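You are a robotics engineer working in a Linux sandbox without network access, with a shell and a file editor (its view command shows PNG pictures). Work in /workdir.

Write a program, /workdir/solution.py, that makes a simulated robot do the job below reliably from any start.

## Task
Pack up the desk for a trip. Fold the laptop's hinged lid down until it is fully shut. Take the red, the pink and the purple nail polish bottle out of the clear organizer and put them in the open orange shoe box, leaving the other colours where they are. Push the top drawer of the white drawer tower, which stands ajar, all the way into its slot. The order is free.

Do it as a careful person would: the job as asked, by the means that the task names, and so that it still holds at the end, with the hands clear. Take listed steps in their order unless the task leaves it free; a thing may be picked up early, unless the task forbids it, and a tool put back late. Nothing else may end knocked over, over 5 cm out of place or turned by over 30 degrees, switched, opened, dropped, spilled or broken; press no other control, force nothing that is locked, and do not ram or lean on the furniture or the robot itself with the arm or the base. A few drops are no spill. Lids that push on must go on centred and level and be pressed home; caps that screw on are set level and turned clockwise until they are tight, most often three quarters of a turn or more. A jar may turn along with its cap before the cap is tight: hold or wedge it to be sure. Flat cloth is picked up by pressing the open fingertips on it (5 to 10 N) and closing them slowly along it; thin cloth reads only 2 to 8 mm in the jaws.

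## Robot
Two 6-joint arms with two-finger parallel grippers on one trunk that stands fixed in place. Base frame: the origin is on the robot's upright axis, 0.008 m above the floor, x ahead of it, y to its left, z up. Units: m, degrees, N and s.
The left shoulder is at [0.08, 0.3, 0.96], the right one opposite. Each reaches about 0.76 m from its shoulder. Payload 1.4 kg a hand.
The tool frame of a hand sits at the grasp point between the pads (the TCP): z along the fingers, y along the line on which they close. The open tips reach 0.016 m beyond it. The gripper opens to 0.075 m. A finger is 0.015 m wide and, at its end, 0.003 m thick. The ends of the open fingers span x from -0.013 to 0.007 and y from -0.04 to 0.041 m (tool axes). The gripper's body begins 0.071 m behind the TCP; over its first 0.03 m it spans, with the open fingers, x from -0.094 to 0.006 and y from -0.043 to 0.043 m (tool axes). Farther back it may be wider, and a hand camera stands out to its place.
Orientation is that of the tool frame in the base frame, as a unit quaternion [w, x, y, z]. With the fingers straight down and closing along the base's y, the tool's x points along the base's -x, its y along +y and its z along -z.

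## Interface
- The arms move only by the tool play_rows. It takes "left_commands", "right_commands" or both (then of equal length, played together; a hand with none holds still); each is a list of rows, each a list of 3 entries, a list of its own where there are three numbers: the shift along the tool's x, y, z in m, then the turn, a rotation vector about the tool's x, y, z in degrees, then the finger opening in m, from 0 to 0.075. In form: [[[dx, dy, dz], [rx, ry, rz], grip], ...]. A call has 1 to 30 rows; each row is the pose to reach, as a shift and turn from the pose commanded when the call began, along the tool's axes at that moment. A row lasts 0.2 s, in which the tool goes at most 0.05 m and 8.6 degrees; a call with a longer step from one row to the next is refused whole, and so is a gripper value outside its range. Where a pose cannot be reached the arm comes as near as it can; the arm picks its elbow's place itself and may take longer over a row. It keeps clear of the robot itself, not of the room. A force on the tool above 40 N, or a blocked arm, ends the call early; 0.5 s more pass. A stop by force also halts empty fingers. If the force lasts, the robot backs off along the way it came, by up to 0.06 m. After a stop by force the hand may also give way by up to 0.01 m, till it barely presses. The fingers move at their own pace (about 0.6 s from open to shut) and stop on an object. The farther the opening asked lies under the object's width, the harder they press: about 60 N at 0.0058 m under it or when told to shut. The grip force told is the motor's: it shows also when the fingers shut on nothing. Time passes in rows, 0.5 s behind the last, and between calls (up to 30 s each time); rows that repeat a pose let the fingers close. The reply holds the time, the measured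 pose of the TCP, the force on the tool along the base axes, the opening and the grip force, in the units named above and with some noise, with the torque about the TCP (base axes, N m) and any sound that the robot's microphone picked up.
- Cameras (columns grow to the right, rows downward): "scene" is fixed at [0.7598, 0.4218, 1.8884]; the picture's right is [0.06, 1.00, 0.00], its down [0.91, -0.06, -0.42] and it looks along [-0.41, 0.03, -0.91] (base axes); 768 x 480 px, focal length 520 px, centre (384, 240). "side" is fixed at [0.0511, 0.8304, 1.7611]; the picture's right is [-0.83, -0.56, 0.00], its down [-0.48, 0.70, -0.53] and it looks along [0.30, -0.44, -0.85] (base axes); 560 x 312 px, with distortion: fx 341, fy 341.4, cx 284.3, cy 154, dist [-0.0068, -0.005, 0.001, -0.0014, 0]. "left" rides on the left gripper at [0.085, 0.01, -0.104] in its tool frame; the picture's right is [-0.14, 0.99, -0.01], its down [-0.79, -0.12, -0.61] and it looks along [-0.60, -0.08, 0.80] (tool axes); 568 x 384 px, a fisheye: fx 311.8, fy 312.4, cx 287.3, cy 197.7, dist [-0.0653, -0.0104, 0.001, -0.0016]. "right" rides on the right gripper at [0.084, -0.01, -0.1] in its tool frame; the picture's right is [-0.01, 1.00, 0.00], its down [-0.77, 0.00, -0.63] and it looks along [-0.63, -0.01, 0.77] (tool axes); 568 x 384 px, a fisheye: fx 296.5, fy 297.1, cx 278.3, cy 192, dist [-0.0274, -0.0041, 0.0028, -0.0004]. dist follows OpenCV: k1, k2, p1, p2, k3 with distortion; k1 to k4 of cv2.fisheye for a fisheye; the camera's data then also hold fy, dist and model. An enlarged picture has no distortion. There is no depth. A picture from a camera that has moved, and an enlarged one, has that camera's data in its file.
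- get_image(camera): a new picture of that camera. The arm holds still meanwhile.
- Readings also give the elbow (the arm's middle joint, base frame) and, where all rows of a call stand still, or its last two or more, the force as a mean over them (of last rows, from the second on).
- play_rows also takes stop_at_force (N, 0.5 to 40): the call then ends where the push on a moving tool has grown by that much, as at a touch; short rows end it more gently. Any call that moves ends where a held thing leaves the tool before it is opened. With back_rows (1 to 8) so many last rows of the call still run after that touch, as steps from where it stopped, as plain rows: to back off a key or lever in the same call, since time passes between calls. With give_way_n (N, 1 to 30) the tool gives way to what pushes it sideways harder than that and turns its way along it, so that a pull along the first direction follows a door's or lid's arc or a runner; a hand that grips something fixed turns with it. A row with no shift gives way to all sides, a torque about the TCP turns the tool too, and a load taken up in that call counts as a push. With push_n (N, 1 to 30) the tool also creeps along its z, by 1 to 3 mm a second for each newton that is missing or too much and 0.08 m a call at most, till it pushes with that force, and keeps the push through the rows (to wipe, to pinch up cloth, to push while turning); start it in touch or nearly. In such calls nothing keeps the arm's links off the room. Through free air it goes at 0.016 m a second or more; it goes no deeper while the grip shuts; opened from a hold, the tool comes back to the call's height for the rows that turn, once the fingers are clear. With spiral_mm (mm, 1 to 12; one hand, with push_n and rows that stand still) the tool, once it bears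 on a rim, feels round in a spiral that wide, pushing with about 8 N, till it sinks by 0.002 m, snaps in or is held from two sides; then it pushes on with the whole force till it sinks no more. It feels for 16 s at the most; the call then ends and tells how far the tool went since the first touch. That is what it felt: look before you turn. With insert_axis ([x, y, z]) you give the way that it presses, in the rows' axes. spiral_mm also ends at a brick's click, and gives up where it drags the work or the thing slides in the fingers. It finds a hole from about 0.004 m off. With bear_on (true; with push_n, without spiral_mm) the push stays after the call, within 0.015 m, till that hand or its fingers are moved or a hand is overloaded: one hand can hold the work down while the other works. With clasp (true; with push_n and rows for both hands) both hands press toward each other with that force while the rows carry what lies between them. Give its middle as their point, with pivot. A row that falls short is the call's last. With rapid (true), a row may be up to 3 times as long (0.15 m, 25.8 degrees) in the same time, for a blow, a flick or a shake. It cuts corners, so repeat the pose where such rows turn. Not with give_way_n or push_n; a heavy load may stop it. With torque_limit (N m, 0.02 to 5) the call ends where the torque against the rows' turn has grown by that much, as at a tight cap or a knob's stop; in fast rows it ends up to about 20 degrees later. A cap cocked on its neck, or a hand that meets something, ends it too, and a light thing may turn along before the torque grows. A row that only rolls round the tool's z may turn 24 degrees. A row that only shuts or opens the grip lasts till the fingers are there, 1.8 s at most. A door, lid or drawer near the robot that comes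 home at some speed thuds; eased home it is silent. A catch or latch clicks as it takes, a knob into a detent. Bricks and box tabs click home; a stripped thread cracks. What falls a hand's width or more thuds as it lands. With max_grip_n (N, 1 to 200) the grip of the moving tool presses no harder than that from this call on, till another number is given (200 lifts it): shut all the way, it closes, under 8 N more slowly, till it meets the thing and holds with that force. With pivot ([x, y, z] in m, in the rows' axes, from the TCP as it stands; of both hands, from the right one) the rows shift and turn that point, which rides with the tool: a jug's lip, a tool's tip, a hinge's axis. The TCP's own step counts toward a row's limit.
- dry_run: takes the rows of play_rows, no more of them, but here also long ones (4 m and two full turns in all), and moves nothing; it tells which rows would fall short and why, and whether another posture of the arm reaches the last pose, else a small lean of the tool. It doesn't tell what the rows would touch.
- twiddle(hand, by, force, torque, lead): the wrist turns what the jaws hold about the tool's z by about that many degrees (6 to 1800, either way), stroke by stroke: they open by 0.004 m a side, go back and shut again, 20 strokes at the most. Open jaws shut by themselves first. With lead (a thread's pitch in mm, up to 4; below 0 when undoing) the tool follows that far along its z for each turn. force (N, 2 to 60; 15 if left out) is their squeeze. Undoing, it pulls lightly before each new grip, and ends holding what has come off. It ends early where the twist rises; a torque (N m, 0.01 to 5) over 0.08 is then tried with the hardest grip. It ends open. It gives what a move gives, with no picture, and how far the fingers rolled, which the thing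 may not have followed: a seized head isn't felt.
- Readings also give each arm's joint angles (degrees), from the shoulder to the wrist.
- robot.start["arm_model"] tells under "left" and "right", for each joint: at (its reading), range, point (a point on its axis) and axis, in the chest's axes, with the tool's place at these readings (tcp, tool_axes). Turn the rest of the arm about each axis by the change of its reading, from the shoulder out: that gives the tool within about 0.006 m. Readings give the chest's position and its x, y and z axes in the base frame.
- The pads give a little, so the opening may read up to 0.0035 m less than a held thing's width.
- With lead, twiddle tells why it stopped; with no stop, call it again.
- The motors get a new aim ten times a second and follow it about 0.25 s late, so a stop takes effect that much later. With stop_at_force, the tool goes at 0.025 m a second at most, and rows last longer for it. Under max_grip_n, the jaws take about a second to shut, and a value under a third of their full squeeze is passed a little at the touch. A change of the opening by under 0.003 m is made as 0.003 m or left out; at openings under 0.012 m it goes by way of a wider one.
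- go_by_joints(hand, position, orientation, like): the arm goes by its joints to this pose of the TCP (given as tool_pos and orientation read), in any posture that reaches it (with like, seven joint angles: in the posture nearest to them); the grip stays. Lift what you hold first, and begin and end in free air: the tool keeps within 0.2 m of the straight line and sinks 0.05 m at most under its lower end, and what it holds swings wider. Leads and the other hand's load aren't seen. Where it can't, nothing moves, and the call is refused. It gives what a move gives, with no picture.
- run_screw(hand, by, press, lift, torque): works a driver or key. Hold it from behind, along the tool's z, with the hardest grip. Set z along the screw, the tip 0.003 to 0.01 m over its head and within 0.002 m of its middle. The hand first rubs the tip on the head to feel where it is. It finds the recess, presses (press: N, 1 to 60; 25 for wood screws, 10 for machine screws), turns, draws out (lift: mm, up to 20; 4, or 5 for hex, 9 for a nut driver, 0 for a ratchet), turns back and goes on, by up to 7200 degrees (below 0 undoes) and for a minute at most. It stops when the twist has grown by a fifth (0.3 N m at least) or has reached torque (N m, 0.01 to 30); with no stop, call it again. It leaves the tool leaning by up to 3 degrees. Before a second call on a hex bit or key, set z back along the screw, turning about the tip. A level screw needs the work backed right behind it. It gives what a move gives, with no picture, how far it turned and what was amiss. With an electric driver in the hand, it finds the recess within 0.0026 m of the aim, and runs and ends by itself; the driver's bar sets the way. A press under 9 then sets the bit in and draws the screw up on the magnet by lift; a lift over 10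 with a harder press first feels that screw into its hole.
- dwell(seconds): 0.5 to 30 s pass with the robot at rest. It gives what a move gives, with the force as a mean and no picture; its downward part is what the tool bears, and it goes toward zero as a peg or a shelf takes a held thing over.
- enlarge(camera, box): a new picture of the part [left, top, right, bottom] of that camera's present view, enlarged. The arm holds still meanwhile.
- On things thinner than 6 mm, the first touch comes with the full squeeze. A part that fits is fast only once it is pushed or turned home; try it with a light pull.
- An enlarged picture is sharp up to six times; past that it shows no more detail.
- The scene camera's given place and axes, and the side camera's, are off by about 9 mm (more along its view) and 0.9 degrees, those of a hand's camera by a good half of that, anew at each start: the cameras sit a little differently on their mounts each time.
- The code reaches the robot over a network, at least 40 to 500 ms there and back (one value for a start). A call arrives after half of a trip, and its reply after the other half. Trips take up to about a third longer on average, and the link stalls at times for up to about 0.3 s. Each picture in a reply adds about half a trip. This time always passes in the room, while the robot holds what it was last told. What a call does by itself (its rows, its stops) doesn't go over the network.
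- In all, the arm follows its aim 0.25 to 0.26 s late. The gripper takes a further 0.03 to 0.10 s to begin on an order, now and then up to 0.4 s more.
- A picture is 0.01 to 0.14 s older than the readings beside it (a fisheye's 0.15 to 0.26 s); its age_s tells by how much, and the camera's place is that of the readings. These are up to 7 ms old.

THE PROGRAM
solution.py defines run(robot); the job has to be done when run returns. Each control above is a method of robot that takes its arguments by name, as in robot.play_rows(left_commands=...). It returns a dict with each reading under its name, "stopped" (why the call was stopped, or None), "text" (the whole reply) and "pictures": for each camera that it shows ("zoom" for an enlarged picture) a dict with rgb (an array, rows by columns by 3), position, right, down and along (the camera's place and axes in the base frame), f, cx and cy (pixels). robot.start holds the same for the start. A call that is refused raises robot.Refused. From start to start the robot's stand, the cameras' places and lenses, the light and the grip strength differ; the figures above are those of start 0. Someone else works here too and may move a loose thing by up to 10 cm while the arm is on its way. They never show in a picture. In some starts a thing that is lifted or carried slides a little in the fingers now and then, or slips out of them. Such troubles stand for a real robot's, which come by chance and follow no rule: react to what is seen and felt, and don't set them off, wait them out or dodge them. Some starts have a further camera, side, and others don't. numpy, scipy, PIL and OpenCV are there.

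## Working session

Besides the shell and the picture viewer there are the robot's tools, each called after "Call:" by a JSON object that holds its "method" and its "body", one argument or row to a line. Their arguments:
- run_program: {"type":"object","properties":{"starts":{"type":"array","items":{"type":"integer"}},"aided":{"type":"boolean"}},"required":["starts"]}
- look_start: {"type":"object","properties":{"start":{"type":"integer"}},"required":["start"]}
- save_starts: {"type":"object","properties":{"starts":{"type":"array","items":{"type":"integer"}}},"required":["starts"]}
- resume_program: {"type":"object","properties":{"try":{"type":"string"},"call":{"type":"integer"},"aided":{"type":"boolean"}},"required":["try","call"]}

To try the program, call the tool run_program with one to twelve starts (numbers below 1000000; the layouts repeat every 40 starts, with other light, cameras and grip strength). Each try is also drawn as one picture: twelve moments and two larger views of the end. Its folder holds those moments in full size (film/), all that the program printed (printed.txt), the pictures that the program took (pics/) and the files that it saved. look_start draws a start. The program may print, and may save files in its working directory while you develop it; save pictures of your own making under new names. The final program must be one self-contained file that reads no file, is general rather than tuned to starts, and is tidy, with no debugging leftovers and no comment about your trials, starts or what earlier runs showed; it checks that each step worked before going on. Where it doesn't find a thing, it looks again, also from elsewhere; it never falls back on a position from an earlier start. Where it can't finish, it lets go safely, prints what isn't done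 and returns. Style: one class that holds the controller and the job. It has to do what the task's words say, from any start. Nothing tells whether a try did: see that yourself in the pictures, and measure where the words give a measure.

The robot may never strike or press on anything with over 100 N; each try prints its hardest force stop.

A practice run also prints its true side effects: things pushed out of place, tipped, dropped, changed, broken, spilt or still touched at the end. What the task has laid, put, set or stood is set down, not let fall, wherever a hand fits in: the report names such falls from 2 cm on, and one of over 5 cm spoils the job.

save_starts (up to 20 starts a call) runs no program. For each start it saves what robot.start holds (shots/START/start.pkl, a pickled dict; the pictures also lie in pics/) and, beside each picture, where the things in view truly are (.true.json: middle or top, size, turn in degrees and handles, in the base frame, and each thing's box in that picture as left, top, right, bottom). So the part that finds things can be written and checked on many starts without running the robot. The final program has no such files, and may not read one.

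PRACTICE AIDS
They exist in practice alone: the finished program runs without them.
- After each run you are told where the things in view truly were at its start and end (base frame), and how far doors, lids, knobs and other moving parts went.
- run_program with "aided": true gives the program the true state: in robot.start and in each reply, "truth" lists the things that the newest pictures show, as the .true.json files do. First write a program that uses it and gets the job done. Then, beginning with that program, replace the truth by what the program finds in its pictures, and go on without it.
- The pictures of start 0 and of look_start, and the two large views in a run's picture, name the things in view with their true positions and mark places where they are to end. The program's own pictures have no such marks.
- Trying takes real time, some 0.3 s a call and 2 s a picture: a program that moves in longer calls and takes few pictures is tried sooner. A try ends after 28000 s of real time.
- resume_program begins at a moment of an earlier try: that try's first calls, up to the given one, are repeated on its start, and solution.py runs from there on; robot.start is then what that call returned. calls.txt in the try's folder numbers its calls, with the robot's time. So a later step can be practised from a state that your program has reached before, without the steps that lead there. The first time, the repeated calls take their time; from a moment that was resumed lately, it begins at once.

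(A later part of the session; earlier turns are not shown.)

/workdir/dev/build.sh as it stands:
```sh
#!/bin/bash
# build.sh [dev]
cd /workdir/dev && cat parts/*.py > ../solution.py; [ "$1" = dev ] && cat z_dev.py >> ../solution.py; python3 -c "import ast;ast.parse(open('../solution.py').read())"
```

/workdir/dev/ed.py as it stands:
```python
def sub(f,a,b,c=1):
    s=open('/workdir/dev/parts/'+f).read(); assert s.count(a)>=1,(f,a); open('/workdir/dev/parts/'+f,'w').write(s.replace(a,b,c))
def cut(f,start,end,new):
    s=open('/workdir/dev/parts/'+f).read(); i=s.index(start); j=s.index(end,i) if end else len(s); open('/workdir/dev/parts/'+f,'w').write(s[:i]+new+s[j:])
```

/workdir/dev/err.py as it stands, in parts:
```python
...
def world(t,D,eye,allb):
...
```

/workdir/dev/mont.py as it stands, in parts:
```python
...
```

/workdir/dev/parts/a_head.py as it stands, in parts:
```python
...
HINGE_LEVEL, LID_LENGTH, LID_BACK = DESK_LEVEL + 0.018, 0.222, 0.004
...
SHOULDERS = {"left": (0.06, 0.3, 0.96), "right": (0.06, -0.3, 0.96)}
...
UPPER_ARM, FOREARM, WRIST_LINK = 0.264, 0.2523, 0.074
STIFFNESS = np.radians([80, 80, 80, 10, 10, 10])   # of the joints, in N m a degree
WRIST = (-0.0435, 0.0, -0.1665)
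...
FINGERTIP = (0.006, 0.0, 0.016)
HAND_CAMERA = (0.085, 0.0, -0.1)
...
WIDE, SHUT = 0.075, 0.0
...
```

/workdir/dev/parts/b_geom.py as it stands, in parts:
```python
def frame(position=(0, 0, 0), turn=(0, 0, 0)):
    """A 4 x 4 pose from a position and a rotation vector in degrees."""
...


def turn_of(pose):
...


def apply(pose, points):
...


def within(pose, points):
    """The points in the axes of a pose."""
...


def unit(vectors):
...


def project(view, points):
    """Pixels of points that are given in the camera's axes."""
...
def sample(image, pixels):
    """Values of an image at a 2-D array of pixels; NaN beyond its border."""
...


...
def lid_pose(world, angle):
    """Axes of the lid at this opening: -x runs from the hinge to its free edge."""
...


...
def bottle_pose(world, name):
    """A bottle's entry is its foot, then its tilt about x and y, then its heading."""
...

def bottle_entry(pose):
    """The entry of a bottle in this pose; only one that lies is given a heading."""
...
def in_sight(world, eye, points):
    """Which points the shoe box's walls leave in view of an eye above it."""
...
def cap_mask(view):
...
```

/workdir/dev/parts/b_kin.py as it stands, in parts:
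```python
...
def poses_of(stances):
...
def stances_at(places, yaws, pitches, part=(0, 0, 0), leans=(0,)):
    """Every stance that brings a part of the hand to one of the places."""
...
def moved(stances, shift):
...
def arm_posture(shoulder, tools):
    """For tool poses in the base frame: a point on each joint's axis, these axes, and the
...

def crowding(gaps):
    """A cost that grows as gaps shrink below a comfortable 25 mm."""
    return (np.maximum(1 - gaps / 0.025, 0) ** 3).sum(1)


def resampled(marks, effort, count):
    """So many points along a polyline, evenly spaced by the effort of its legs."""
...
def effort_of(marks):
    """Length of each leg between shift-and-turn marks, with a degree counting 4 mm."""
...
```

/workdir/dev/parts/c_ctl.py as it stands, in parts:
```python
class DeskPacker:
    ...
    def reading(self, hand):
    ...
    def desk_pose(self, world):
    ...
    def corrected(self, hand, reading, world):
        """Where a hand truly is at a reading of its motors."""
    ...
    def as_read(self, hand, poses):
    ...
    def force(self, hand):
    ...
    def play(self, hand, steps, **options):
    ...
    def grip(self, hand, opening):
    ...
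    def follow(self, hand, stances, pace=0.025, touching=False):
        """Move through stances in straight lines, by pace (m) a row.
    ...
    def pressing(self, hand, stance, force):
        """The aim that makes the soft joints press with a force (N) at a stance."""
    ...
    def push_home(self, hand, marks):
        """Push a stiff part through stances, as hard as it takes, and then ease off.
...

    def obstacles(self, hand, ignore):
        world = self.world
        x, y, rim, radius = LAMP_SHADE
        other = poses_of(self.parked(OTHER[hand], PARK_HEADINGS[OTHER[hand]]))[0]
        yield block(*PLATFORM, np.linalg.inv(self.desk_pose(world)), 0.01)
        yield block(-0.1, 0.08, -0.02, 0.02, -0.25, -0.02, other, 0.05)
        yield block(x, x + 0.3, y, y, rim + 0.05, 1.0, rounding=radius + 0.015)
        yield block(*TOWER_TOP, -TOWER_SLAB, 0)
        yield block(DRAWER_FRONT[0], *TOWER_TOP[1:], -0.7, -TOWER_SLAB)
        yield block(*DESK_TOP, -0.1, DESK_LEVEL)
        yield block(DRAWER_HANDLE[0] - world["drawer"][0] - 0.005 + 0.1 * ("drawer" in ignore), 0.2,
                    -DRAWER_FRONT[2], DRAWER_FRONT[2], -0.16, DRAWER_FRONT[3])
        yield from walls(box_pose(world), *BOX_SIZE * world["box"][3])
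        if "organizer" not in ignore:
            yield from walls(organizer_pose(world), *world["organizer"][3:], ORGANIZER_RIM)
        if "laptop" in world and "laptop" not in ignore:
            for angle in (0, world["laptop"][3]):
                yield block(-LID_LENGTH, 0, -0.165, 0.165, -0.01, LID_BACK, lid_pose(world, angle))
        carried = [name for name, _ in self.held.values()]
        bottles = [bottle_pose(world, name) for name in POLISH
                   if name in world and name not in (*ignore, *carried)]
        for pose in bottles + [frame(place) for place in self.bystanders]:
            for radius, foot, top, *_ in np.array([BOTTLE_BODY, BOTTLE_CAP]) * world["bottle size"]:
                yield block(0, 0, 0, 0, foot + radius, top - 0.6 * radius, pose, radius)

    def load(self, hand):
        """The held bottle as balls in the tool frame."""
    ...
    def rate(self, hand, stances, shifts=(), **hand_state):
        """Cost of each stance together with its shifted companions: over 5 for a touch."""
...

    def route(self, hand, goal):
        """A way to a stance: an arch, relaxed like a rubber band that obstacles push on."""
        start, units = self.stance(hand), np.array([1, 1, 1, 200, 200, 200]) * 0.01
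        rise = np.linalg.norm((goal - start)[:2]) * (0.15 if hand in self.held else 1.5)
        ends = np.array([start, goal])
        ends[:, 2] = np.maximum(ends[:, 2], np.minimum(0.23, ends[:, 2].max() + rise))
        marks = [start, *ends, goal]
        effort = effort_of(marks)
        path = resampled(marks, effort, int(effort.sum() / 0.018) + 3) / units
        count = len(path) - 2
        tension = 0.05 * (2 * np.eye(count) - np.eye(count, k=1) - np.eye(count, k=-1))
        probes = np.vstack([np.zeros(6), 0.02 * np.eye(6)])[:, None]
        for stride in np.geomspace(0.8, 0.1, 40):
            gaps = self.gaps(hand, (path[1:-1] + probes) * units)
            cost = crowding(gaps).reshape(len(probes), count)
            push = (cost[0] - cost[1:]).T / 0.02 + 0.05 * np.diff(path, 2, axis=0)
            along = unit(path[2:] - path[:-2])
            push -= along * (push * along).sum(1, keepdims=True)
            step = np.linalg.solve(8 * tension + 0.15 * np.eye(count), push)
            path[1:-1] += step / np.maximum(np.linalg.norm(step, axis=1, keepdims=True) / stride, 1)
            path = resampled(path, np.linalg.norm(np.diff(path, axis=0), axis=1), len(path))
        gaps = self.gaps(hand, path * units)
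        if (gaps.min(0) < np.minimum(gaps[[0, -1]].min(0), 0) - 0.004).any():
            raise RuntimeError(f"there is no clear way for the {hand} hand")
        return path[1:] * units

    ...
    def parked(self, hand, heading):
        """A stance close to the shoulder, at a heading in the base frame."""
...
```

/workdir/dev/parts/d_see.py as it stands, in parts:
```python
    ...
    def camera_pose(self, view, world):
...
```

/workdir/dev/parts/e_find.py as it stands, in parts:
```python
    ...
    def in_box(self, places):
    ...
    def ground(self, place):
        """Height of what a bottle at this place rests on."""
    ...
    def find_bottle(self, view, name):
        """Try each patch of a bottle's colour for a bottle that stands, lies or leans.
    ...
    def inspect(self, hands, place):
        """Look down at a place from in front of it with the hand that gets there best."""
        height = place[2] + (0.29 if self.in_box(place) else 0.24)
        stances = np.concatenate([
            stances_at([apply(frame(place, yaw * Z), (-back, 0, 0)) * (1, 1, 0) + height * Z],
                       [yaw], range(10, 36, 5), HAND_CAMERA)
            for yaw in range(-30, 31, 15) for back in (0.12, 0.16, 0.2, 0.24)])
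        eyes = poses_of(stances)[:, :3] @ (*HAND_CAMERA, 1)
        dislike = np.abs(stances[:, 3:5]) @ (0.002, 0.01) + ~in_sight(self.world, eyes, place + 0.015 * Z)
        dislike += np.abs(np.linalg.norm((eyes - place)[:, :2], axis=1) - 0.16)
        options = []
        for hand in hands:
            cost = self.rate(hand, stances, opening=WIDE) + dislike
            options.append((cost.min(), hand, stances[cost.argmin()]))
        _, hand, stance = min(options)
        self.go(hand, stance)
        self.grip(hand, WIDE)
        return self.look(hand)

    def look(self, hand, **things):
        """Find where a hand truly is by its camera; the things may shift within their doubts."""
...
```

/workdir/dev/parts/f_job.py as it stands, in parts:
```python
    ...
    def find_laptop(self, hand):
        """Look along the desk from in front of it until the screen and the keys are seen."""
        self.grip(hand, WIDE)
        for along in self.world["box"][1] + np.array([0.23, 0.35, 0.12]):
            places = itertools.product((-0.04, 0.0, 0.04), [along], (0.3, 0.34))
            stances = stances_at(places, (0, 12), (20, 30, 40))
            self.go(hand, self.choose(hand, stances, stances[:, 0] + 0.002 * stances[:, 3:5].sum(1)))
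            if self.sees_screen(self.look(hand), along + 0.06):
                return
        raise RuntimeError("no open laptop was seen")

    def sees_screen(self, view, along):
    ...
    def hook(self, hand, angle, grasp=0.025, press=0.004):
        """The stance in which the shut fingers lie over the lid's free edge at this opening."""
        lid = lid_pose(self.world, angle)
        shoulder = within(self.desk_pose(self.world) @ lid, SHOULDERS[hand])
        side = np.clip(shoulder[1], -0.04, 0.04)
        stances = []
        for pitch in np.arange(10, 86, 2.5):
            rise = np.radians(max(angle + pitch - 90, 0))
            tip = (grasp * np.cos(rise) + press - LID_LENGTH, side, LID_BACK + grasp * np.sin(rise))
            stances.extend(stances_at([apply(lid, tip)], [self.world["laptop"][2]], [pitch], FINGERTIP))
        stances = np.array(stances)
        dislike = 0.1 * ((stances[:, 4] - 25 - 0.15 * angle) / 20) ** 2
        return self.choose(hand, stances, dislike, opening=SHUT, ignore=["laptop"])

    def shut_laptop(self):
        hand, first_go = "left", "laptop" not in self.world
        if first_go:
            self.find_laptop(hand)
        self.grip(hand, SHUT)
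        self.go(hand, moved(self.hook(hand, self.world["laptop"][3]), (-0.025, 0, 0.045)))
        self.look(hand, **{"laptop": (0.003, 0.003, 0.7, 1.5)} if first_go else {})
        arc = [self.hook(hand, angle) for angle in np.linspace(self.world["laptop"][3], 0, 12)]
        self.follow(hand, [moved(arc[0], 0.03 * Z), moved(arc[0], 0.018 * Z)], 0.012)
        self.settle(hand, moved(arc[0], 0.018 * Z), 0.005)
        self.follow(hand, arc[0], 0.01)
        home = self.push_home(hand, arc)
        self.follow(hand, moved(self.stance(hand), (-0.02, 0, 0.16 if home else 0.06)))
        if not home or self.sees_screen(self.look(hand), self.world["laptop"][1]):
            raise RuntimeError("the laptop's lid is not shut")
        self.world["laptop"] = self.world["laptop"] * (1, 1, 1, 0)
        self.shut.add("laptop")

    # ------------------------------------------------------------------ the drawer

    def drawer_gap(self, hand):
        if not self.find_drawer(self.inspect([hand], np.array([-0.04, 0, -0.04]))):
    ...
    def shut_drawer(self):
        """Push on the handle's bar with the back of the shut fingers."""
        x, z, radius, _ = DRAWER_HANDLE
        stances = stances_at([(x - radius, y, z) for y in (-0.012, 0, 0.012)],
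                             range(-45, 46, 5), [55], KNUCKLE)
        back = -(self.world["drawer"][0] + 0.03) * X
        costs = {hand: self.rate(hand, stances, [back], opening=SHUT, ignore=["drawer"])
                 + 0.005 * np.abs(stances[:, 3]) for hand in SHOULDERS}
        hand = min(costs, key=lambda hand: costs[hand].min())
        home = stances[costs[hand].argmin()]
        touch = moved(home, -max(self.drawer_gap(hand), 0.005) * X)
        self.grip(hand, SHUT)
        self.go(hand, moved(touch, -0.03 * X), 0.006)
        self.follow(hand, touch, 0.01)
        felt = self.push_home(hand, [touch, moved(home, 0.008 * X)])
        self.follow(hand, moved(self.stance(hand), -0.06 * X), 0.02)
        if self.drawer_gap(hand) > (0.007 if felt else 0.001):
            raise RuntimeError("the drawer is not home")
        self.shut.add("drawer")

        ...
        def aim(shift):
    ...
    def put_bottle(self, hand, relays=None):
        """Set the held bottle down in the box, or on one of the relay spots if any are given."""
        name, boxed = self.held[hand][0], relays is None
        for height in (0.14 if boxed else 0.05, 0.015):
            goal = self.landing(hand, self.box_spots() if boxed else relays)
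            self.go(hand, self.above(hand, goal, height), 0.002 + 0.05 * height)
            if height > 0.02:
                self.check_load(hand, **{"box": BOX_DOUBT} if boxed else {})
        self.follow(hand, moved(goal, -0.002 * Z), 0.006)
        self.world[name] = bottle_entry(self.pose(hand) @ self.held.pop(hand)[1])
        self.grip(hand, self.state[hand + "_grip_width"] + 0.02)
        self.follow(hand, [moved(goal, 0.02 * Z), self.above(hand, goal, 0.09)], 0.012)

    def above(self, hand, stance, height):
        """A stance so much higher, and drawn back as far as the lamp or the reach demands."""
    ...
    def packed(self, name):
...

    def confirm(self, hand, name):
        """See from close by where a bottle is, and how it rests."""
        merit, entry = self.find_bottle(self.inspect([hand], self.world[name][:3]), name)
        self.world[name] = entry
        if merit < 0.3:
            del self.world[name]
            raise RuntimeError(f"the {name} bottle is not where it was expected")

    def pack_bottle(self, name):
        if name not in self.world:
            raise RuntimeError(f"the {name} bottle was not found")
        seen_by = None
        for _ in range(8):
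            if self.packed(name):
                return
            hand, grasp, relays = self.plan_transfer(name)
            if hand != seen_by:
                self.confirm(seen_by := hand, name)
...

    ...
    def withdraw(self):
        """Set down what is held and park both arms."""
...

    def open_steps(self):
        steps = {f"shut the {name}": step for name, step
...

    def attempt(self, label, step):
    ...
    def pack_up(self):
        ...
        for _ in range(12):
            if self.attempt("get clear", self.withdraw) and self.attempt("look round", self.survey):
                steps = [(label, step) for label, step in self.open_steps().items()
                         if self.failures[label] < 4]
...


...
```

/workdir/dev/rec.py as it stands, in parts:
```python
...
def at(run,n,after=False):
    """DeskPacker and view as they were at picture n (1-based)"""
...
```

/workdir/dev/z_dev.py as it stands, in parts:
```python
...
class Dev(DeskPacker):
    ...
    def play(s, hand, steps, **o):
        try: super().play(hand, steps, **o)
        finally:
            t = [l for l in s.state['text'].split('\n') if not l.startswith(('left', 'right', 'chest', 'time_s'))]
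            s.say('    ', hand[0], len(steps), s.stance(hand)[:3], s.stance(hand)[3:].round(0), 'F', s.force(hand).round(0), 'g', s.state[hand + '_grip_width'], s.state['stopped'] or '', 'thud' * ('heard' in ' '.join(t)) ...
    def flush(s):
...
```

```bash
cd /workdir/dev; python3 /tmp/e.py; cat > /tmp/e.py <<'E'
import sys;sys.path.insert(0,'/workdir/dev')
from ed import *
cut('c_ctl.py','        push, reached, stalls, home','    def obstacles(','''        push, sliding, reached, home = 0.0, 12.0, 0, False
        for _ in range(len(way) // 6 + 20):
            before, last = self.stance(hand), reached
            reached = np.linalg.norm((way - before)[:, :3], axis=1).argmin()
            i = min(reached + np.clip(reached - last + 2, 2, 10), len(way) - 1)
            taken = self.bear_on(hand, way[i], push * ahead[i])
            short, gained = np.diff([way[i], self.stance(hand), before], axis=0)[:, :3] @ -ahead[i]
            if gained > 0.005 and reached > 2:
                sliding = push
            if i == len(way) - 1 and short < 0.008:
                if push > sliding + 9 or short < -0.02 or not taken:
                    home = short > -0.015
                    break
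                more = 4
            else:
                more = short / (self.give(hand, way[i], ahead[i]) @ ahead[i]) + 2.5 * (gained < 0.002)
            push += min(more, 36 - max(push, np.linalg.norm(self.force(hand)))) if taken else -2
        self.bear_on(hand, self.stance(hand), 0 * Z)
        return home

''')
sub('c_ctl.py','''        aim = pressing(hand, self.as_read(hand, poses_of(stance))[0],
                       self.desk_pose(self.world)[:3, :3] @ force)
        for steps, self.aim[hand] in calls_along([self.aim[hand], aim], 0.012):''','''        way = self.aim[hand], self.aim_for(hand, stance, force)
        for steps, self.aim[hand] in calls_along(way, 0.012):''')
sub('c_ctl.py','    def bear_on(','''    def aim_for(self, hand, stance, force):
        pose, = self.as_read(hand, poses_of(stance))
        return wound_up(SHOULDERS[hand], pose, self.desk_pose(self.world)[:3, :3] @ force)

    def give(self, hand, stance, force):
        """How far the aim has to lie beyond a stance for the hand to press with a force."""
        return self.corrected(hand, self.aim_for(hand, stance, force), self.world)[:3, 3] - stance[:3]

    def bear_on(''')
sub('c_ctl.py','''        return pressing(hand, self.reading(hand), *-np.array(
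            [self.state[hand + "_wrist_force"], self.state[hand + "_moment"]]))''','''        force, moment = -np.array([self.state[hand + "_wrist_force"], self.state[hand + "_moment"]])
        return wound_up(SHOULDERS[hand], self.reading(hand), force, moment)''')
sub('b_kin.py','def crowding(','''def wound_up(shoulder, pose, force, moment=0.0):
    """The aim at which the soft joints make a tool in this pose exert a force and a moment."""
    (points,), (axes,), _ = arm_posture(shoulder, pose[None])
    torques = ((np.cross(pose[:3, 3] - points, force) + moment) * axes).sum(1)
    turns = axes * (torques / STIFFNESS)[:, None]
    bends = [frame(point, turn) @ frame(-point) for point, turn in zip(points, turns)]
    return np.linalg.multi_dot([*bends, pose])


def crowding(''')
open('/workdir/dev/parts/b_kin.py','a').write('''

def steps_from(start, poses):
    return [[*step[:3, 3], *turn_of(step)] for step in np.linalg.inv(start) @ poses]


def calls_along(poses, pace):
    """Cut a way into calls of rows that are pace (m) long: each call's steps and last pose."""
    marks = steps_from(poses[0], poses)
    effort = effort_of(marks)
    rows = resampled(marks, effort, int(effort.sum() / pace) + 2)
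    poses = [poses[0] @ frame(row[:3], row[3:]) for row in (*rows, rows[-1])]
    for first in range(0, len(poses) - 1, 30):
        part = poses[first + 1:first + 31]
        yield steps_from(poses[first], part), part[-1]
''')
cut('c_ctl.py','    def route(','    def go(','''    def relaxed(self, hand, marks):
        """A way through stances, relaxed like a rubber band that the obstacles push on."""
        effort, units = effort_of(marks), np.repeat((0.01, 2), 3)
        path = resampled(marks, effort, int(effort.sum() / 0.018) + 3) / units
        count = len(path) - 2
        tension = 0.05 * (2 * np.eye(count) - np.eye(count, k=1) - np.eye(count, k=-1))
        probes = np.vstack([np.zeros(6), 0.02 * np.eye(6)])[:, None]
        for stride in np.geomspace(0.8, 0.1, 40):
            gaps = self.gaps(hand, (path[1:-1] + probes) * units)
            cost = crowding(gaps).reshape(len(probes), count)
            push = (cost[0] - cost[1:]).T / 0.02 + 0.05 * np.diff(path, 2, axis=0)
            along = unit(path[2:] - path[:-2])
            push -= along * (push * along).sum(1, keepdims=True)
            step = np.linalg.solve(8 * tension + 0.15 * np.eye(count), push)
            path[1:-1] += step / np.maximum(np.linalg.norm(step, axis=1, keepdims=True) / stride, 1)
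            path = resampled(path, np.linalg.norm(np.diff(path, axis=0), axis=1), len(path))
        return path * units

    def route(self, hand, goal):
        """A clear way to a stance: an arch, drawn back or raised if need be."""
        start = self.stance(hand)
        rise = np.linalg.norm((goal - start)[:2]) * (0.15 if hand in self.held else 1.5)
        arch = np.array([start, goal])
        arch[:, 2] = np.maximum(arch[:, 2], np.minimum(0.23, arch[:, 2].max() + rise))
        for detour in (0 * Z, 0.08 * Z, -0.1 * X, 0.15 * (Z - X)):
            path = self.relaxed(hand, [start, *moved(arch, detour), goal])
            gaps = self.gaps(hand, path)
            if (gaps.min(0) > np.minimum(gaps[[0, -1]].min(0), 0) - 0.004).all():
                return path[1:]
        raise RuntimeError(f"there is no clear way for the {hand} hand")

''')
sub('f_job.py','''        shoulder = within(self.desk_pose(self.world) @ lid, SHOULDERS[hand])
        side = np.clip(shoulder[1], -0.04, 0.04)
''','''        x, y, _ = within(self.desk_pose(self.world) @ lid_pose(self.world, 0), SHOULDERS[hand])
        side = min(np.linspace(-0.04, 0.04, 5),
                   key=lambda side: abs(np.hypot(x + LID_LENGTH, y - side) - EASY_REACH))
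''')
sub('a_head.py','STIFFNESS =','EASY_REACH = 0.38\nSTIFFNESS =')
cut('f_job.py','        home = self.push_home(hand, arc)','    # ------------------------------------------------------------------ the drawer','''        home = self.push_home(hand, arc)
        x, _, z = within(lid_pose(self.world, 0), apply(self.pose(hand), FINGERTIP))
        angle = 0 if home else max(np.degrees(np.arctan2(z, -x)), 0) + 5
        self.world["laptop"] = np.append(self.world["laptop"][:3], angle)
        self.follow(hand, moved(self.stance(hand), (-0.02, 0, max(0.16 - z, 0.05))))
        if self.sees_screen(self.look(hand), self.world["laptop"][1]) or not home:
            raise RuntimeError("the laptop's lid is not shut")
        self.shut.add("laptop")

''')
cut('f_job.py','        back = -(self.world["drawer"]','        touch = moved(home','''        back, options = -(self.world["drawer"][0] + 0.03) * X, []
        for hand in SHOULDERS:
            cost = self.rate(hand, stances, [back], opening=SHUT, ignore=["drawer"])
            cost += [0.005 * abs(stance[3]) + np.linalg.norm(self.give(hand, stance, 25 * X)) * 2
                     for stance in stances]
            options.append((cost.min(), hand, stances[cost.argmin()]))
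        _, hand, home = min(options)
''')
cut('e_find.py','        height = place[2] + (0.29','        eyes = ','''        height, stances = place[2] + (0.29 if self.in_box(place) else 0.24), []
        for yaw, back in itertools.product(range(-30, 31, 15), (0.09, 0.12, 0.16, 0.2, 0.24)):
            eye = apply(frame(place * (X + Y), yaw * Z), (-back, 0, min(height, 2.8 * back)))
            stances.extend(stances_at([eye], [yaw], range(10, 36, 5), HAND_CAMERA))
        stances = np.array(stances)
''')
s=open('/workdir/dev/z_dev.py').read()
s=s.replace("try: super().play(hand, steps, **o)","try: return super().play(hand, steps, **o)").replace("'thud' * (","'SHORT ' + s.state['text'].split('as far as the arm can')[1][:90].split('\\n')[0] if 'out of reach' in s.state['text'] else '', 'thud' * (")
open('/workdir/dev/z_dev.py','w').write(s)
E
python3 /tmp/e.py; ./build.sh; cat > t10.py <<'E'
from rec import *
J,v=at('011_start6',35)
class Stop(Exception):pass
def go(h,s): print(h,s,np.sort(J.gaps(h,s,opening=.075)[0])[:3],S.in_sight(J.world,S.poses_of(s)[0,:3]@(*S.HAND_CAMERA,1),J.world['purple'][:3]+[0,0,.015]));raise Stop
J.go=go;print(J.stance('left'),J.world['purple'],J.world['box'])
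try: J.inspect(['left'],J.world['purple'][:3])
except Stop: pass
J,v=at('011_start3',30,True);J.stance=lambda h:np.array([.109,.563,.439,19,102,18]);t=time.time()
p=J.route('left',J.parked('left',-30));print(p[::5],time.time()-t)
print(J.hook('left',0),J.hook('left',64))
E
python3 t10.py
```

```text
[ -0.008   0.298   0.235 -14.331  15.934   0.082] [ 0.119  0.266  0.013  0.032  5.051 -0.   ] [ 0.212  0.265 -0.089  0.99 ]
left [ -0.008   0.3     0.229 -15.     15.      0.   ] [0.022 0.025 0.069] False
[[  0.099   0.561   0.438  15.339  98.487  16.761]
 [  0.059   0.527   0.424  -3.159  81.688  11.041]
 [  0.033   0.465   0.397 -20.709  66.185   6.233]
 [ -0.002   0.391   0.37  -36.68   51.532   2.497]
 [ -0.042   0.31    0.35  -50.7    36.267  -0.232]
 [ -0.096   0.226   0.316 -65.351  25.261  -1.654]] 0.33262157440185547
[ 0.068  0.593  0.049 -0.268 25.     0.   ] [ 0.181  0.592  0.222 -0.268 35.     0.   ]
```

```bash
cd /workdir/dev; cat > /tmp/e.py <<'E'
import sys;sys.path.insert(0,'/workdir/dev')
from ed import *
sub('f_job.py','''            if self.sees_screen(self.look(hand), along + 0.06):
                return
        raise RuntimeError("no open laptop was seen")
''','''            if self.sees_screen(self.look(hand), along + 0.06):
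                return True
        return False
''')
sub('f_job.py','''        hand, first_go = "left", "laptop" not in self.world
        if first_go:
            self.find_laptop(hand)
''','''        """Hook the shut fingers over the lid's edge and take it down along its arc."""
        hand = "left"
        gapes = self.find_laptop(hand)
        if "laptop" not in self.world:
            raise RuntimeError("no open laptop was seen")
''')
sub('f_job.py','if first_go else','if gapes else')
cut('f_job.py','    def confirm(','    def pack_bottle(','''    def shows_cap(self, view, name):
        cap = apply(bottle_pose(self.world, name), [[0.06 * Z]])
        pixel = project(view, within(self.camera_pose(view, self.world), cap))
        return sample(cv2.blur(cap_mask(view).astype(np.float32), (25, 25)), pixel).item() > 0.1

    def confirm(self, hand, name):
        """See from close by where a bottle rests; behind the box's wall its cap will do."""
        view = self.inspect([hand], self.world[name][:3])
        merit, entry = self.find_bottle(view, name)
        if merit > 0.3:
            self.world[name] = entry
        elif not (self.packed(name) and self.shows_cap(view, name)):
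            del self.world[name]
            raise RuntimeError(f"the {name} bottle is not where it was expected")

''')
sub('f_job.py','''        self.follow(hand, moved(goal, -0.002 * Z), 0.006)
        self.world[name] = bottle_entry(self.pose(hand) @ self.held.pop(hand)[1])
        self.grip(hand, self.state[hand + "_grip_width"] + 0.02)
        self.follow(hand, [moved(goal, 0.02 * Z), self.above(hand, goal, 0.09)], 0.012)
''','''        self.set_down(hand, goal)

    def set_down(self, hand, stance):
        self.follow(hand, moved(stance, -0.002 * Z), 0.006)
        name, seat = self.held.pop(hand)
        self.world[name] = bottle_entry(self.pose(hand) @ seat)
        self.grip(hand, self.state[hand + "_grip_width"] + 0.02)
        self.follow(hand, [moved(stance, 0.02 * Z), self.above(hand, stance, 0.09)], 0.012)
''')
sub('f_job.py','    def open_steps(','''    def let_go(self):
        """As a last resort, set what is held on whatever is right below it."""
        for hand, (_, seat) in list(self.held.items()):
            foot = apply(self.pose(hand), seat[:3, 3])
            self.set_down(hand, moved(self.stance(hand), (self.ground(foot) - foot[2]) * Z))
        self.withdraw()

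    def open_steps(''')
sub('f_job.py','''        self.attempt("get clear", self.withdraw)
        for label in''','''        if not self.attempt("get clear", self.withdraw):
            self.attempt("let go", self.let_go)
        for label in''')
E
python3 /tmp/e.py; ./build.sh dev; python3 - <<'E'
import json,glob
A=[];D=[]
for f in glob.glob('/workdir/shots/*/**/*scene.true.json',recursive=True):
    t=json.load(open(f)); t=t if isinstance(t,list) else t.get('things',t)
    for x in t:
        s=json.dumps(x)
        if x.get('name')=='laptop lid': A.append(s)
print(len(A),A[:1])
E
```

```text
52 ['{"name": "laptop lid", "centre": [0.228, 0.715, 0.872], "handles": [[0.197, 0.68, 0.973]], "moves": "turns", "axis": [-0.74, 0.67, 0.0], "pivot": [0.257, 0.747, 0.771], "now": 65.4, "shut_open": [0.0, 125.0], "box": [463, 110, 501, 220]}']
```

Call:
{"method": "run_program", "body": {
  "starts": [43,48,12,13,14,15]
}}

```text
start 43: the program ran to its end; ended at 282 s after 176 calls; force stops 0; side effects: none; picture: runs/013_start43/film.png
truly, at the start (base frame, m): laptop lid middle [0.228, 0.715, 0.871], turned to 65.3 degrees (shut 0.0, open 125.0); nail polish bottle middle [0.554, 0.393, 0.783], turned 137.0 degrees; shoe box middle [0.438, 0.515, 0.81], turned 48.0 degrees; nail polish bottle middle [0.573, 0.358, 0.783], turned 31.0 degrees; nail polish bottle middle [0.601, 0.331, 0.783], turned -70.0 degrees; top drawer tower drawer middle [0.562, 0.257, 0.632], slid to 0.05 (shut 0.0, open 0.274); laptop middle [0.184, 0.666, 0.761], turned -42.0 degrees; rent card middle [-0.126, 0.957, 0.754], turned 46.0 degrees
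truly, at the end (base frame, m): laptop lid middle [0.184, 0.666, 0.773], turned to -0.0 degrees (shut 0.0, open 125.0); nail polish bottle middle [0.438, 0.451, 0.793], turned 137.0 degrees; shoe box middle [0.438, 0.515, 0.81], turned 48.0 degrees; nail polish bottle middle [0.38, 0.507, 0.793], turned 46.0 degrees; nail polish bottle middle [0.388, 0.456, 0.793], turned -53.0 degrees; top drawer tower drawer middle [0.596, 0.294, 0.632], slid to -0.0 (shut 0.0, open 0.274); nail polish bottle middle [0.625, 0.3, 0.783], turned -52.0 degrees; nail polish bottle middle [0.648, 0.271, 0.783], turned -52.0 degrees
truly, parts that move: laptop lid turns from 0 (shut) to 125 (open) degrees: 65.3 at the start, -0 to 65.3 on the way, -0 at the end; top drawer tower drawer slides from 0 (shut) to 274 (open) mm: 50 at the start, -0 to 50 on the way, -0 at the end; second drawer tower drawer slides from 0 (shut) to 274 (open) mm: 0 at the start, 0 to 0 on the way, 0 at the end; desk lamp switch slides from 0 (shut) to 2 (open) mm: -0 at the start, -0 to -0 on the way, -0 at the end
Could not put the purple bottle in the box this time: the left arm could not keep to its way
Could not put the purple bottle in the box this time: the left arm could not keep to its way
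t 281.5 347 pics 37

start 48: the program ran to its end; ended at 285 s after 150 calls; force stops 0; side effects: none; picture: runs/013_start48/film.png
truly, at the start (base frame, m): laptop lid middle [0.216, 0.76, 0.883], turned to 83.2 degrees (shut 0.0, open 125.0); nail polish bottle middle [0.534, 0.386, 0.783], turned -145.0 degrees; shoe box middle [0.415, 0.544, 0.819], turned 51.0 degrees; nail polish bottle middle [0.571, 0.37, 0.783], turned -56.0 degrees; nail polish bottle middle [0.597, 0.344, 0.783], turned -93.0 degrees; top drawer tower drawer middle [0.552, 0.293, 0.635], slid to 0.05 (shut 0.0, open 0.274); nail polish bottle middle [0.564, 0.428, 0.783], turned -37.0 degrees; nail polish bottle middle [0.596, 0.404, 0.783], turned -37.0 degrees; nail polish bottle middle [0.628, 0.321, 0.783], turned -37.0 degrees; nail polish bottle middle [0.628, 0.38, 0.783], turned -37.0 degrees; thread spool middle [0.438, 0.269, 0.621], turned -40.0 degrees; nail polish bottle middle [0.657, 0.299, 0.783], turned -37.0 degrees; make-up organizer middle [0.639, 0.388, 0.771], turned -37.0 degrees; thread spool middle [0.478, 0.241, 0.621], turned -53.0 degrees; nail polish bottle middle [0.657, 0.358, 0.783], turned -37.0 degrees; thread spool middle [0.507, 0.351, 0.621], turned -60.0 degrees
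truly, at the end (base frame, m): laptop lid middle [0.154, 0.683, 0.776], turned to -0.0 degrees (shut 0.0, open 125.0); nail polish bottle middle [0.41, 0.466, 0.793], turned -162.0 degrees; shoe box middle [0.415, 0.544, 0.819], turned 51.0 degrees; nail polish bottle middle [0.345, 0.521, 0.793], turned -40.0 degrees; nail polish bottle middle [0.357, 0.468, 0.793], turned -93.0 degrees; top drawer tower drawer middle [0.584, 0.332, 0.635], slid to -0.0 (shut 0.0, open 0.274); left wardrobe door middle [-0.039, -0.765, 1.136], turned to 0.0 degrees (shut 0.0, open 108.0)
truly, parts that move: laptop lid turns from 0 (shut) to 125 (open) degrees: 83.2 at the start, -0 to 83.2 on the way, -0 at the end; top drawer tower drawer slides from 0 (shut) to 274 (open) mm: 50 at the start, -0 to 50 on the way, -0 at the end; left wardrobe door turns from 0 (shut) to 108 (open) degrees: 0 at the start, 0 to 0 on the way, 0 at the end; laptop power button slides from 0 (shut) to 2 (open) mm: -0 at the start, -0 to -0 on the way, -0 at the end; second drawer tower drawer slides from 0 (shut) to 274 (open) mm: 0 at the start, 0 to 0 on the way, 0 at the end; desk lamp switch slides from 0 (shut) to 2 (open) mm: -0 at the start, -0 to -0 on the way, -0 at the end
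t 283.2 340 pics 29

start 12: the program ran to its end; ended at 436 s after 213 calls; force stops 0; side effects: none; picture: runs/013_start12/film.png
truly, at the start (base frame, m): laptop lid middle [0.726, 0.348, 0.881], turned to 74.7 degrees (shut 0.0, open 125.0); nail polish bottle middle [0.606, -0.109, 0.788], turned 13.0 degrees; shoe box middle [0.679, 0.061, 0.811], turned -4.0 degrees; nail polish bottle middle [0.604, -0.147, 0.788], turned -116.0 degrees; nail polish bottle middle [0.607, -0.2, 0.788], turned -18.0 degrees; top drawer tower drawer middle [0.551, -0.195, 0.636], slid to 0.05 (shut 0.0, open 0.274); nail polish bottle middle [0.612, -0.278, 0.788], turned -89.0 degrees; nail polish bottle middle [0.611, -0.239, 0.788], turned -89.0 degrees; thread spool middle [0.463, -0.255, 0.62], turned -87.0 degrees; laptop middle [0.644, 0.354, 0.765], turned -94.0 degrees; nail polish bottle middle [0.659, -0.278, 0.788], turned -89.0 degrees; thread spool middle [0.454, -0.211, 0.62], turned -98.0 degrees; nail polish bottle middle [0.659, -0.238, 0.788], turned -89.0 degrees; thread spool middle [0.508, -0.258, 0.62], turned -102.0 degrees; nail polish bottle middle [0.658, -0.199, 0.788], turned -89.0 degrees; thread spool middle [0.512, -0.212, 0.62], turned -85.0 degrees
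truly, at the end (base frame, m): laptop lid middle [0.644, 0.354, 0.777], turned to -0.0 degrees (shut 0.0, open 125.0); nail polish bottle middle [0.623, 0.107, 0.798], turned 44.0 degrees; shoe box middle [0.679, 0.061, 0.811], turned -4.0 degrees; nail polish bottle middle [0.64, 0.024, 0.798], turned -111.0 degrees; nail polish bottle middle [0.589, 0.067, 0.798], turned 32.0 degrees; top drawer tower drawer middle [0.601, -0.199, 0.636], slid to -0.0 (shut 0.0, open 0.274)
truly, parts that move: laptop lid turns from 0 (shut) to 125 (open) degrees: 74.7 at the start, -0 to 74.7 on the way, -0 at the end; top drawer tower drawer slides from 0 (shut) to 274 (open) mm: 50 at the start, -0 to 50 on the way, -0 at the end; desk lamp switch slides from 0 (shut) to 2 (open) mm: -0 at the start, -0 to -0 on the way, -0 at the end; laptop power button slides from 0 (shut) to 2 (open) mm: -0 at the start, -0 to -0 on the way, -0 at the end; second drawer tower drawer slides from 0 (shut) to 274 (open) mm: 0 at the start, 0 to 0 on the way, 0 at the end
t 434.2 514 pics 40

start 13: the program ran to its end; ended at 322 s after 186 calls; force stops 0; side effects: none; picture: runs/013_start13/film.png
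truly, at the start (base frame, m): laptop lid middle [0.706, 0.338, 0.893], turned to 77.8 degrees (shut 0.0, open 125.0); nail polish bottle middle [0.642, -0.124, 0.795], turned -29.0 degrees; shoe box middle [0.663, 0.049, 0.825], turned -2.0 degrees; nail polish bottle middle [0.633, -0.163, 0.795], turned 152.0 degrees; nail polish bottle middle [0.637, -0.204, 0.795], turned -26.0 degrees; top drawer tower drawer middle [0.544, -0.211, 0.646], slid to 0.05 (shut 0.0, open 0.274); nail polish bottle middle [0.62, -0.274, 0.795], turned -99.0 degrees; laptop middle [0.618, 0.341, 0.775], turned -92.0 degrees; nail polish bottle middle [0.626, -0.239, 0.795], turned -99.0 degrees; thread spool middle [0.458, -0.274, 0.63], turned -85.0 degrees; thread spool middle [0.46, -0.229, 0.63], turned -105.0 degrees; thread spool middle [0.504, -0.276, 0.63], turned -100.0 degrees; nail polish bottle middle [0.664, -0.282, 0.795], turned -99.0 degrees; thread spool middle [0.506, -0.229, 0.63], turned -83.0 degrees; thread spool middle [0.457, -0.183, 0.63], turned -106.0 degrees; nail polish bottle middle [0.67, -0.247, 0.795], turned -99.0 degrees
truly, at the end (base frame, m): laptop lid middle [0.618, 0.341, 0.787], turned to -0.0 degrees (shut 0.0, open 125.0); nail polish bottle middle [0.595, 0.013, 0.805], turned -9.0 degrees; shoe box middle [0.663, 0.049, 0.825], turned -2.0 degrees; nail polish bottle middle [0.622, 0.091, 0.805], turned 159.0 degrees; nail polish bottle middle [0.597, 0.051, 0.805], turned 3.0 degrees; top drawer tower drawer middle [0.594, -0.213, 0.646], slid to -0.0 (shut 0.0, open 0.274)
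truly, parts that move: laptop lid turns from 0 (shut) to 125 (open) degrees: 77.8 at the start, -0 to 77.8 on the way, -0 at the end; top drawer tower drawer slides from 0 (shut) to 274 (open) mm: 50 at the start, -0 to 50 on the way, -0 at the end; desk lamp switch slides from 0 (shut) to 2 (open) mm: -0 at the start, -0 to -0 on the way, -0 at the end; laptop power button slides from 0 (shut) to 2 (open) mm: -0 at the start, -0 to -0 on the way, -0 at the end; second drawer tower drawer slides from 0 (shut) to 274 (open) mm: 0 at the start, 0 to 0 on the way, 0 at the end
t 320.8 394 pics 32

start 14: the program ran to its end; ended at 286 s after 178 calls; force stops 0; side effects: none; picture: runs/013_start14/film.png
truly, at the start (base frame, m): laptop lid middle [0.313, 0.752, 0.877], turned to 82.7 degrees (shut 0.0, open 125.0); nail polish bottle middle [0.59, 0.38, 0.779], turned -10.0 degrees; shoe box middle [0.494, 0.522, 0.806], turned 46.0 degrees; nail polish bottle middle [0.628, 0.351, 0.779], turned -147.0 degrees; nail polish bottle middle [0.654, 0.315, 0.779], turned -27.0 degrees; top drawer tower drawer middle [0.609, 0.261, 0.629], slid to 0.05 (shut 0.0, open 0.274); nail polish bottle middle [0.63, 0.412, 0.779], turned -45.0 degrees; thread spool middle [0.5, 0.25, 0.614], turned -37.0 degrees; nail polish bottle middle [0.661, 0.38, 0.779], turned -45.0 degrees; nail polish bottle middle [0.687, 0.287, 0.779], turned -45.0 degrees; thread spool middle [0.531, 0.214, 0.614], turned -58.0 degrees; nail polish bottle middle [0.692, 0.349, 0.779], turned -45.0 degrees; thread spool middle [0.589, 0.301, 0.614], turned 5.0 degrees; make-up organizer middle [0.704, 0.354, 0.765], turned -45.0 degrees; thread spool middle [0.56, 0.173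, 0.614], turned -71.0 degrees; nail polish bottle middle [0.715, 0.258, 0.779], turned -45.0 degrees
truly, at the end (base frame, m): laptop lid middle [0.245, 0.682, 0.77], turned to -0.0 degrees (shut 0.0, open 125.0); nail polish bottle middle [0.492, 0.463, 0.789], turned -17.0 degrees; shoe box middle [0.494, 0.522, 0.806], turned 46.0 degrees; nail polish bottle middle [0.426, 0.511, 0.789], turned -132.0 degrees; nail polish bottle middle [0.433, 0.462, 0.789], turned 34.0 degrees; top drawer tower drawer middle [0.644, 0.297, 0.629], slid to -0.0 (shut 0.0, open 0.274); left wardrobe door middle [-0.069, -0.745, 1.13], turned to 0.0 degrees (shut 0.0, open 108.0)
truly, parts that move: laptop lid turns from 0 (shut) to 125 (open) degrees: 82.7 at the start, -0 to 82.7 on the way, -0 at the end; top drawer tower drawer slides from 0 (shut) to 274 (open) mm: 50 at the start, -0 to 50 on the way, -0 at the end; left wardrobe door turns from 0 (shut) to 108 (open) degrees: 0 at the start, 0 to 0 on the way, 0 at the end; laptop power button slides from 0 (shut) to 2 (open) mm: -0 at the start, -0 to -0 on the way, -0 at the end; second drawer tower drawer slides from 0 (shut) to 274 (open) mm: 0 at the start, 0 to 0 on the way, 0 at the end; desk lamp switch slides from 0 (shut) to 2 (open) mm: -0 at the start, -0 to -0 on the way, -0 at the end
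Could not put the purple bottle in the box this time: the left camera does not show what was expected
Could not put the purple bottle in the box this time: the left camera does not show what was expected
t 285.6 364 pics 45

start 15: the program ran to its end; ended at 275 s after 153 calls; force stops 0; side effects: none; picture: runs/013_start15/film.png
truly, at the start (base frame, m): laptop lid middle [0.25, 0.827, 0.894], turned to 84.3 degrees (shut 0.0, open 125.0); nail polish bottle middle [0.541, 0.456, 0.795], turned 158.0 degrees; shoe box middle [0.44, 0.604, 0.824], turned 49.0 degrees; nail polish bottle middle [0.577, 0.431, 0.795], turned 117.0 degrees; nail polish bottle middle [0.612, 0.407, 0.795], turned 156.0 degrees; top drawer tower drawer middle [0.568, 0.348, 0.646], slid to 0.05 (shut 0.0, open 0.274); thread spool middle [0.46, 0.331, 0.632], turned -34.0 degrees; thread spool middle [0.492, 0.298, 0.632], turned -55.0 degrees; nail polish bottle middle [0.642, 0.376, 0.795], turned -40.0 degrees; nail polish bottle middle [0.573, 0.493, 0.795], turned -40.0 degrees; nail polish bottle middle [0.607, 0.465, 0.795], turned -40.0 degrees; thread spool middle [0.53, 0.27, 0.632], turned -54.0 degrees; nail polish bottle middle [0.64, 0.437, 0.795], turned -40.0 degrees; nail polish bottle middle [0.672, 0.351, 0.795], turned -40.0 degrees; thread spool middle [0.564, 0.242, 0.632], turned -33.0 degrees; thread spool middle [0.558, 0.379, 0.632], turned -27.0 degrees
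truly, at the end (base frame, m): laptop lid middle [0.183, 0.751, 0.787], turned to -0.0 degrees (shut 0.0, open 125.0); nail polish bottle middle [0.433, 0.53, 0.805], turned 143.0 degrees; shoe box middle [0.44, 0.604, 0.824], turned 49.0 degrees; nail polish bottle middle [0.369, 0.585, 0.805], turned 118.0 degrees; nail polish bottle middle [0.374, 0.527, 0.805], turned 164.0 degrees; top drawer tower drawer middle [0.601, 0.386, 0.646], slid to -0.0 (shut 0.0, open 0.274); left wardrobe door middle [-0.059, -0.69, 1.147], turned to 0.0 degrees (shut 0.0, open 108.0)
truly, parts that move: laptop lid turns from 0 (shut) to 125 (open) degrees: 84.3 at the start, -0 to 84.3 on the way, -0 at the end; top drawer tower drawer slides from 0 (shut) to 274 (open) mm: 50 at the start, -0 to 50 on the way, -0 at the end; left wardrobe door turns from 0 (shut) to 108 (open) degrees: 0 at the start, 0 to 0 on the way, 0 at the end; laptop power button slides from 0 (shut) to 2 (open) mm: -0 at the start, -0 to -0 on the way, -0 at the end; second drawer tower drawer slides from 0 (shut) to 274 (open) mm: 0 at the start, 0 to 0 on the way, 0 at the end; desk lamp switch slides from 0 (shut) to 2 (open) mm: -0 at the start, -0 to -0 on the way, -0 at the end
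t 274.2 333 pics 30
```

```bash
cd /workdir; for s in 43 48 12 13 14 15; do echo == $s; dev/lg runs/013_start$s/log.txt | grep -B1 'SHORT\|stopped' | cut -c1-190; done; echo; dev/lg runs/013_start14/log.txt | grep -B7 -m2 '!! .*does not show' | cut -c1-170
```

```text
== 43
 198.5 l 2 [.182 .02 .066] [-15 34 -] F [1 - 2] g .0143 
 201.2 l 9 [.183 .019 .137] [-15 33 1] F [- - -] g .0 stopped in row 9 (left hand): the held thing left the tool; the commanded pose is now the measured one 
--
 225.7 l 2 [.18 .023 .063] [-7 38 -] F [-1 1 1] g .0143 
 228.8 l 9 [.18 .024 .132] [-7 36 1] F [-1 - -1] g .0 stopped in row 9 (left hand): the held thing left the tool; the commanded pose is now the measured one 
== 48
== 12
== 13
== 14
== 15

 198.9 l 4 [.171 .005 .081] [-60 35 ] F [ - 2] g .035 
 198.9 pic 24 left 
 198.9 fit {furniture: .82, box: .0, purple: .44} left:[-.028 - .012 .119 -.356 .509] box:[.211 .263 .178 .974] S[1.017] purple:[.169 .005 .004]
 198.9 pic 25 scene 
 198.9 adopt box False [.597] [.211 .263 .178 .974]
 198.9 adopt box True [.597 .59] [.211 .263 .319 .973]
 198.9 fit {furniture: .82, box: .0, purple: .44} left:[-.028 - .012 .122 -.368 .508] box:[.211 .263 .319 .973] S[1.017] purple:[.169 .005 .004]
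 198.9 !! take_bottle RuntimeError(the left camera does not show what was expected)
--
 224.9 l 4 [.167 .009 .074] [-60 34 -] F [2 -3 2] g .035 
 224.9 pic 31 left 
 224.9 fit {furniture: .8, box: .0, purple: .42} left:[-.028 -.001 .013 -.023 -.658 .524] box:[.211 .263 .355 .973] S[1.016] purple:[.169 .005 .003]
 224.9 pic 32 scene 
 224.9 adopt box False [.604] [.211 .263 .355 .973]
 224.9 adopt box True [.604 .604] [.211 .263 .401 .972]
 224.9 fit {furniture: .8, box: .0, purple: .42} left:[-.028 -.001 .013 -.023 -.658 .524] box:[.211 .263 .401 .972] S[1.016] purple:[.169 .005 .003]
 224.9 !! take_bottle RuntimeError(the left camera does not show what was expected)
```

```bash
cd /workdir; dev/lg runs/013_start43/log.txt | grep -B19 -A12 -m1 'held thing left' | cut -c1-150; grep -h 'find_bottle purple' runs/013_start43/log.txt | dev/lg /dev/stdin | cut -c1-100; grep -n 'pic 2[0-9]\|pic 3[0-9]' runs/013_start43/log.txt | awk '{printf "%s:%s ",$4,$5}'; python3 dev/mont.py 2 384 runs/013_start14/v024.jpg runs/013_start14/v023.jpg
```

```text
 182.0 l 2 [.085 .029 .17] [- 11 2] F [-1 4 -1] g .0344 
 182.0 route left [.179 .021 .104 -15 34 ] n 18 gap .019 at 17 obst 32 of 43 .2s
 184.6 l 9 [.179 .017 .105] [-15 34 -] F [ -1 2] g .0344 
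 185.5 l 2 [.178 .022 .099] [-15 34 ] F [1 -1 2] g .0344 
 186.5 l 2 [.178 .022 .1] [-15 34 ] F [2 -4 -1] g .0344 
 187.4 l 2 [.179 .022 .1] [-15 34 ] F [1 -2 -1] g .0344 
 188.4 l 2 [.179 .023 .1] [-15 34 ] F [1 -2 -] g .0344 
 188.4 pic 21 left 
 188.4 fit {furniture: .75, box: .97, purple: .86} left:[.007 .003 -.002 -.147 3.933 -2.11] box:[.211 .265  .99] S[1] purple:[.184 .02 .004]
 189.9 l 2 [.18 .02 .095] [-16 33 -] F [2 -3 -1] g .0344 
 190.8 l 2 [.181 .021 .1] [-15 34 -] F [4 -5 -] g .0344 
 192.2 l 4 [.182 .018 .09] [-15 35 -1] F [-2 3 2] g .0344 
 192.2 pic 22 left 
 192.2 fit {furniture: .72, box: .92, purple: .83} left:[.009 .003 -.001 -.161 3.745 -2.134] box:[.211 .265 .013 .989] S[1.001] purple:[.184 .02 .004]
 193.7 l 3 [.181 .023 .075] [-15 34 ] F [-2 4 1] g .0344 
 194.7 l 2 [.181 .022 .073] [-15 34 -] F [-2 3 ] g .0344 
 195.9 l 2 [.181 .022 .073] [-15 34 ] F [-4 5 1] g .0235 
 197.1 l 3 [.181 .021 .065] [-15 34 ] F [-1 3 2] g .0235 
 198.5 l 2 [.182 .02 .066] [-15 34 -] F [1 - 2] g .0143 
 201.2 l 9 [.183 .019 .137] [-15 33 1] F [- - -] g .0 stopped in row 9 (left hand): the held thing left the tool; the commanded pose is now the measur
 201.2 !! take_bottle RuntimeError(the left arm could not keep to its way)
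 201.2 > withdraw
 201.2 route left [-.148 .144 .279 -75.133 21.242 -.69] n 27 gap .05 at 26 obst 39 of 41 .3s
 205.6 l 18 [-.147 .141 .28] [-74 22 -1] F [1 -2 2] g .0 
 205.6 > survey
 205.6 pic 23 scene 
 205.6 adopt box True [.854] [.211 .265 .054 .989]
 205.6 pic 24 scene [372, 135, 571, 335]
 205.6 adopt organizer True [.979] [.231 .005 -10.212 .162 .213]
 205.6 < find_bottle purple ((.7094828287760417), ([.181, .023, .004,  ,  , ])) .2s
 205.6 < plan_transfer purple (left, ([.177, .024, .064, -7.5 , 34 , ]), None) .8s
 205.6 route left [.082 .023 .16  10 ] n 22 gap .029 at 21 obst 39 of 43 .2s
 11.9 < find_bottle purple ((.6083091559263744), ([.183, .021, .004,  ,  , ])) .5s
 178.4 < find_bottle purple ((.7942520304469411), ([.183, .02 , .004,  ,  , ])) .5s
 205.6 < find_bottle purple ((.7094828287760417), ([.181, .023, .004,  ,  , ])) .2s
 212.0 < find_bottle purple ((.833557466792403), ([.182, .023, .004,  ,  , ])) .3s
 233.2 < find_bottle purple ((.6004244953102097), ([.183, .031, .004,  ,  , ])) .3s
 239.8 < find_bottle purple ((.5215434207780788), ([.189, .029, .004,  ,  , ])) .4s
 277.6 < find_bottle purple ((.8350929196096685), ([.134, .262, .014,  ,  , ])) .2s
20:left 21:left 22:left 23:scene 24:scene 25:left 26:left 27:left 28:scene 29:scene 30:left 31:left 32:left 33:left 34:left 35:left 36:scene 37:scene 
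```

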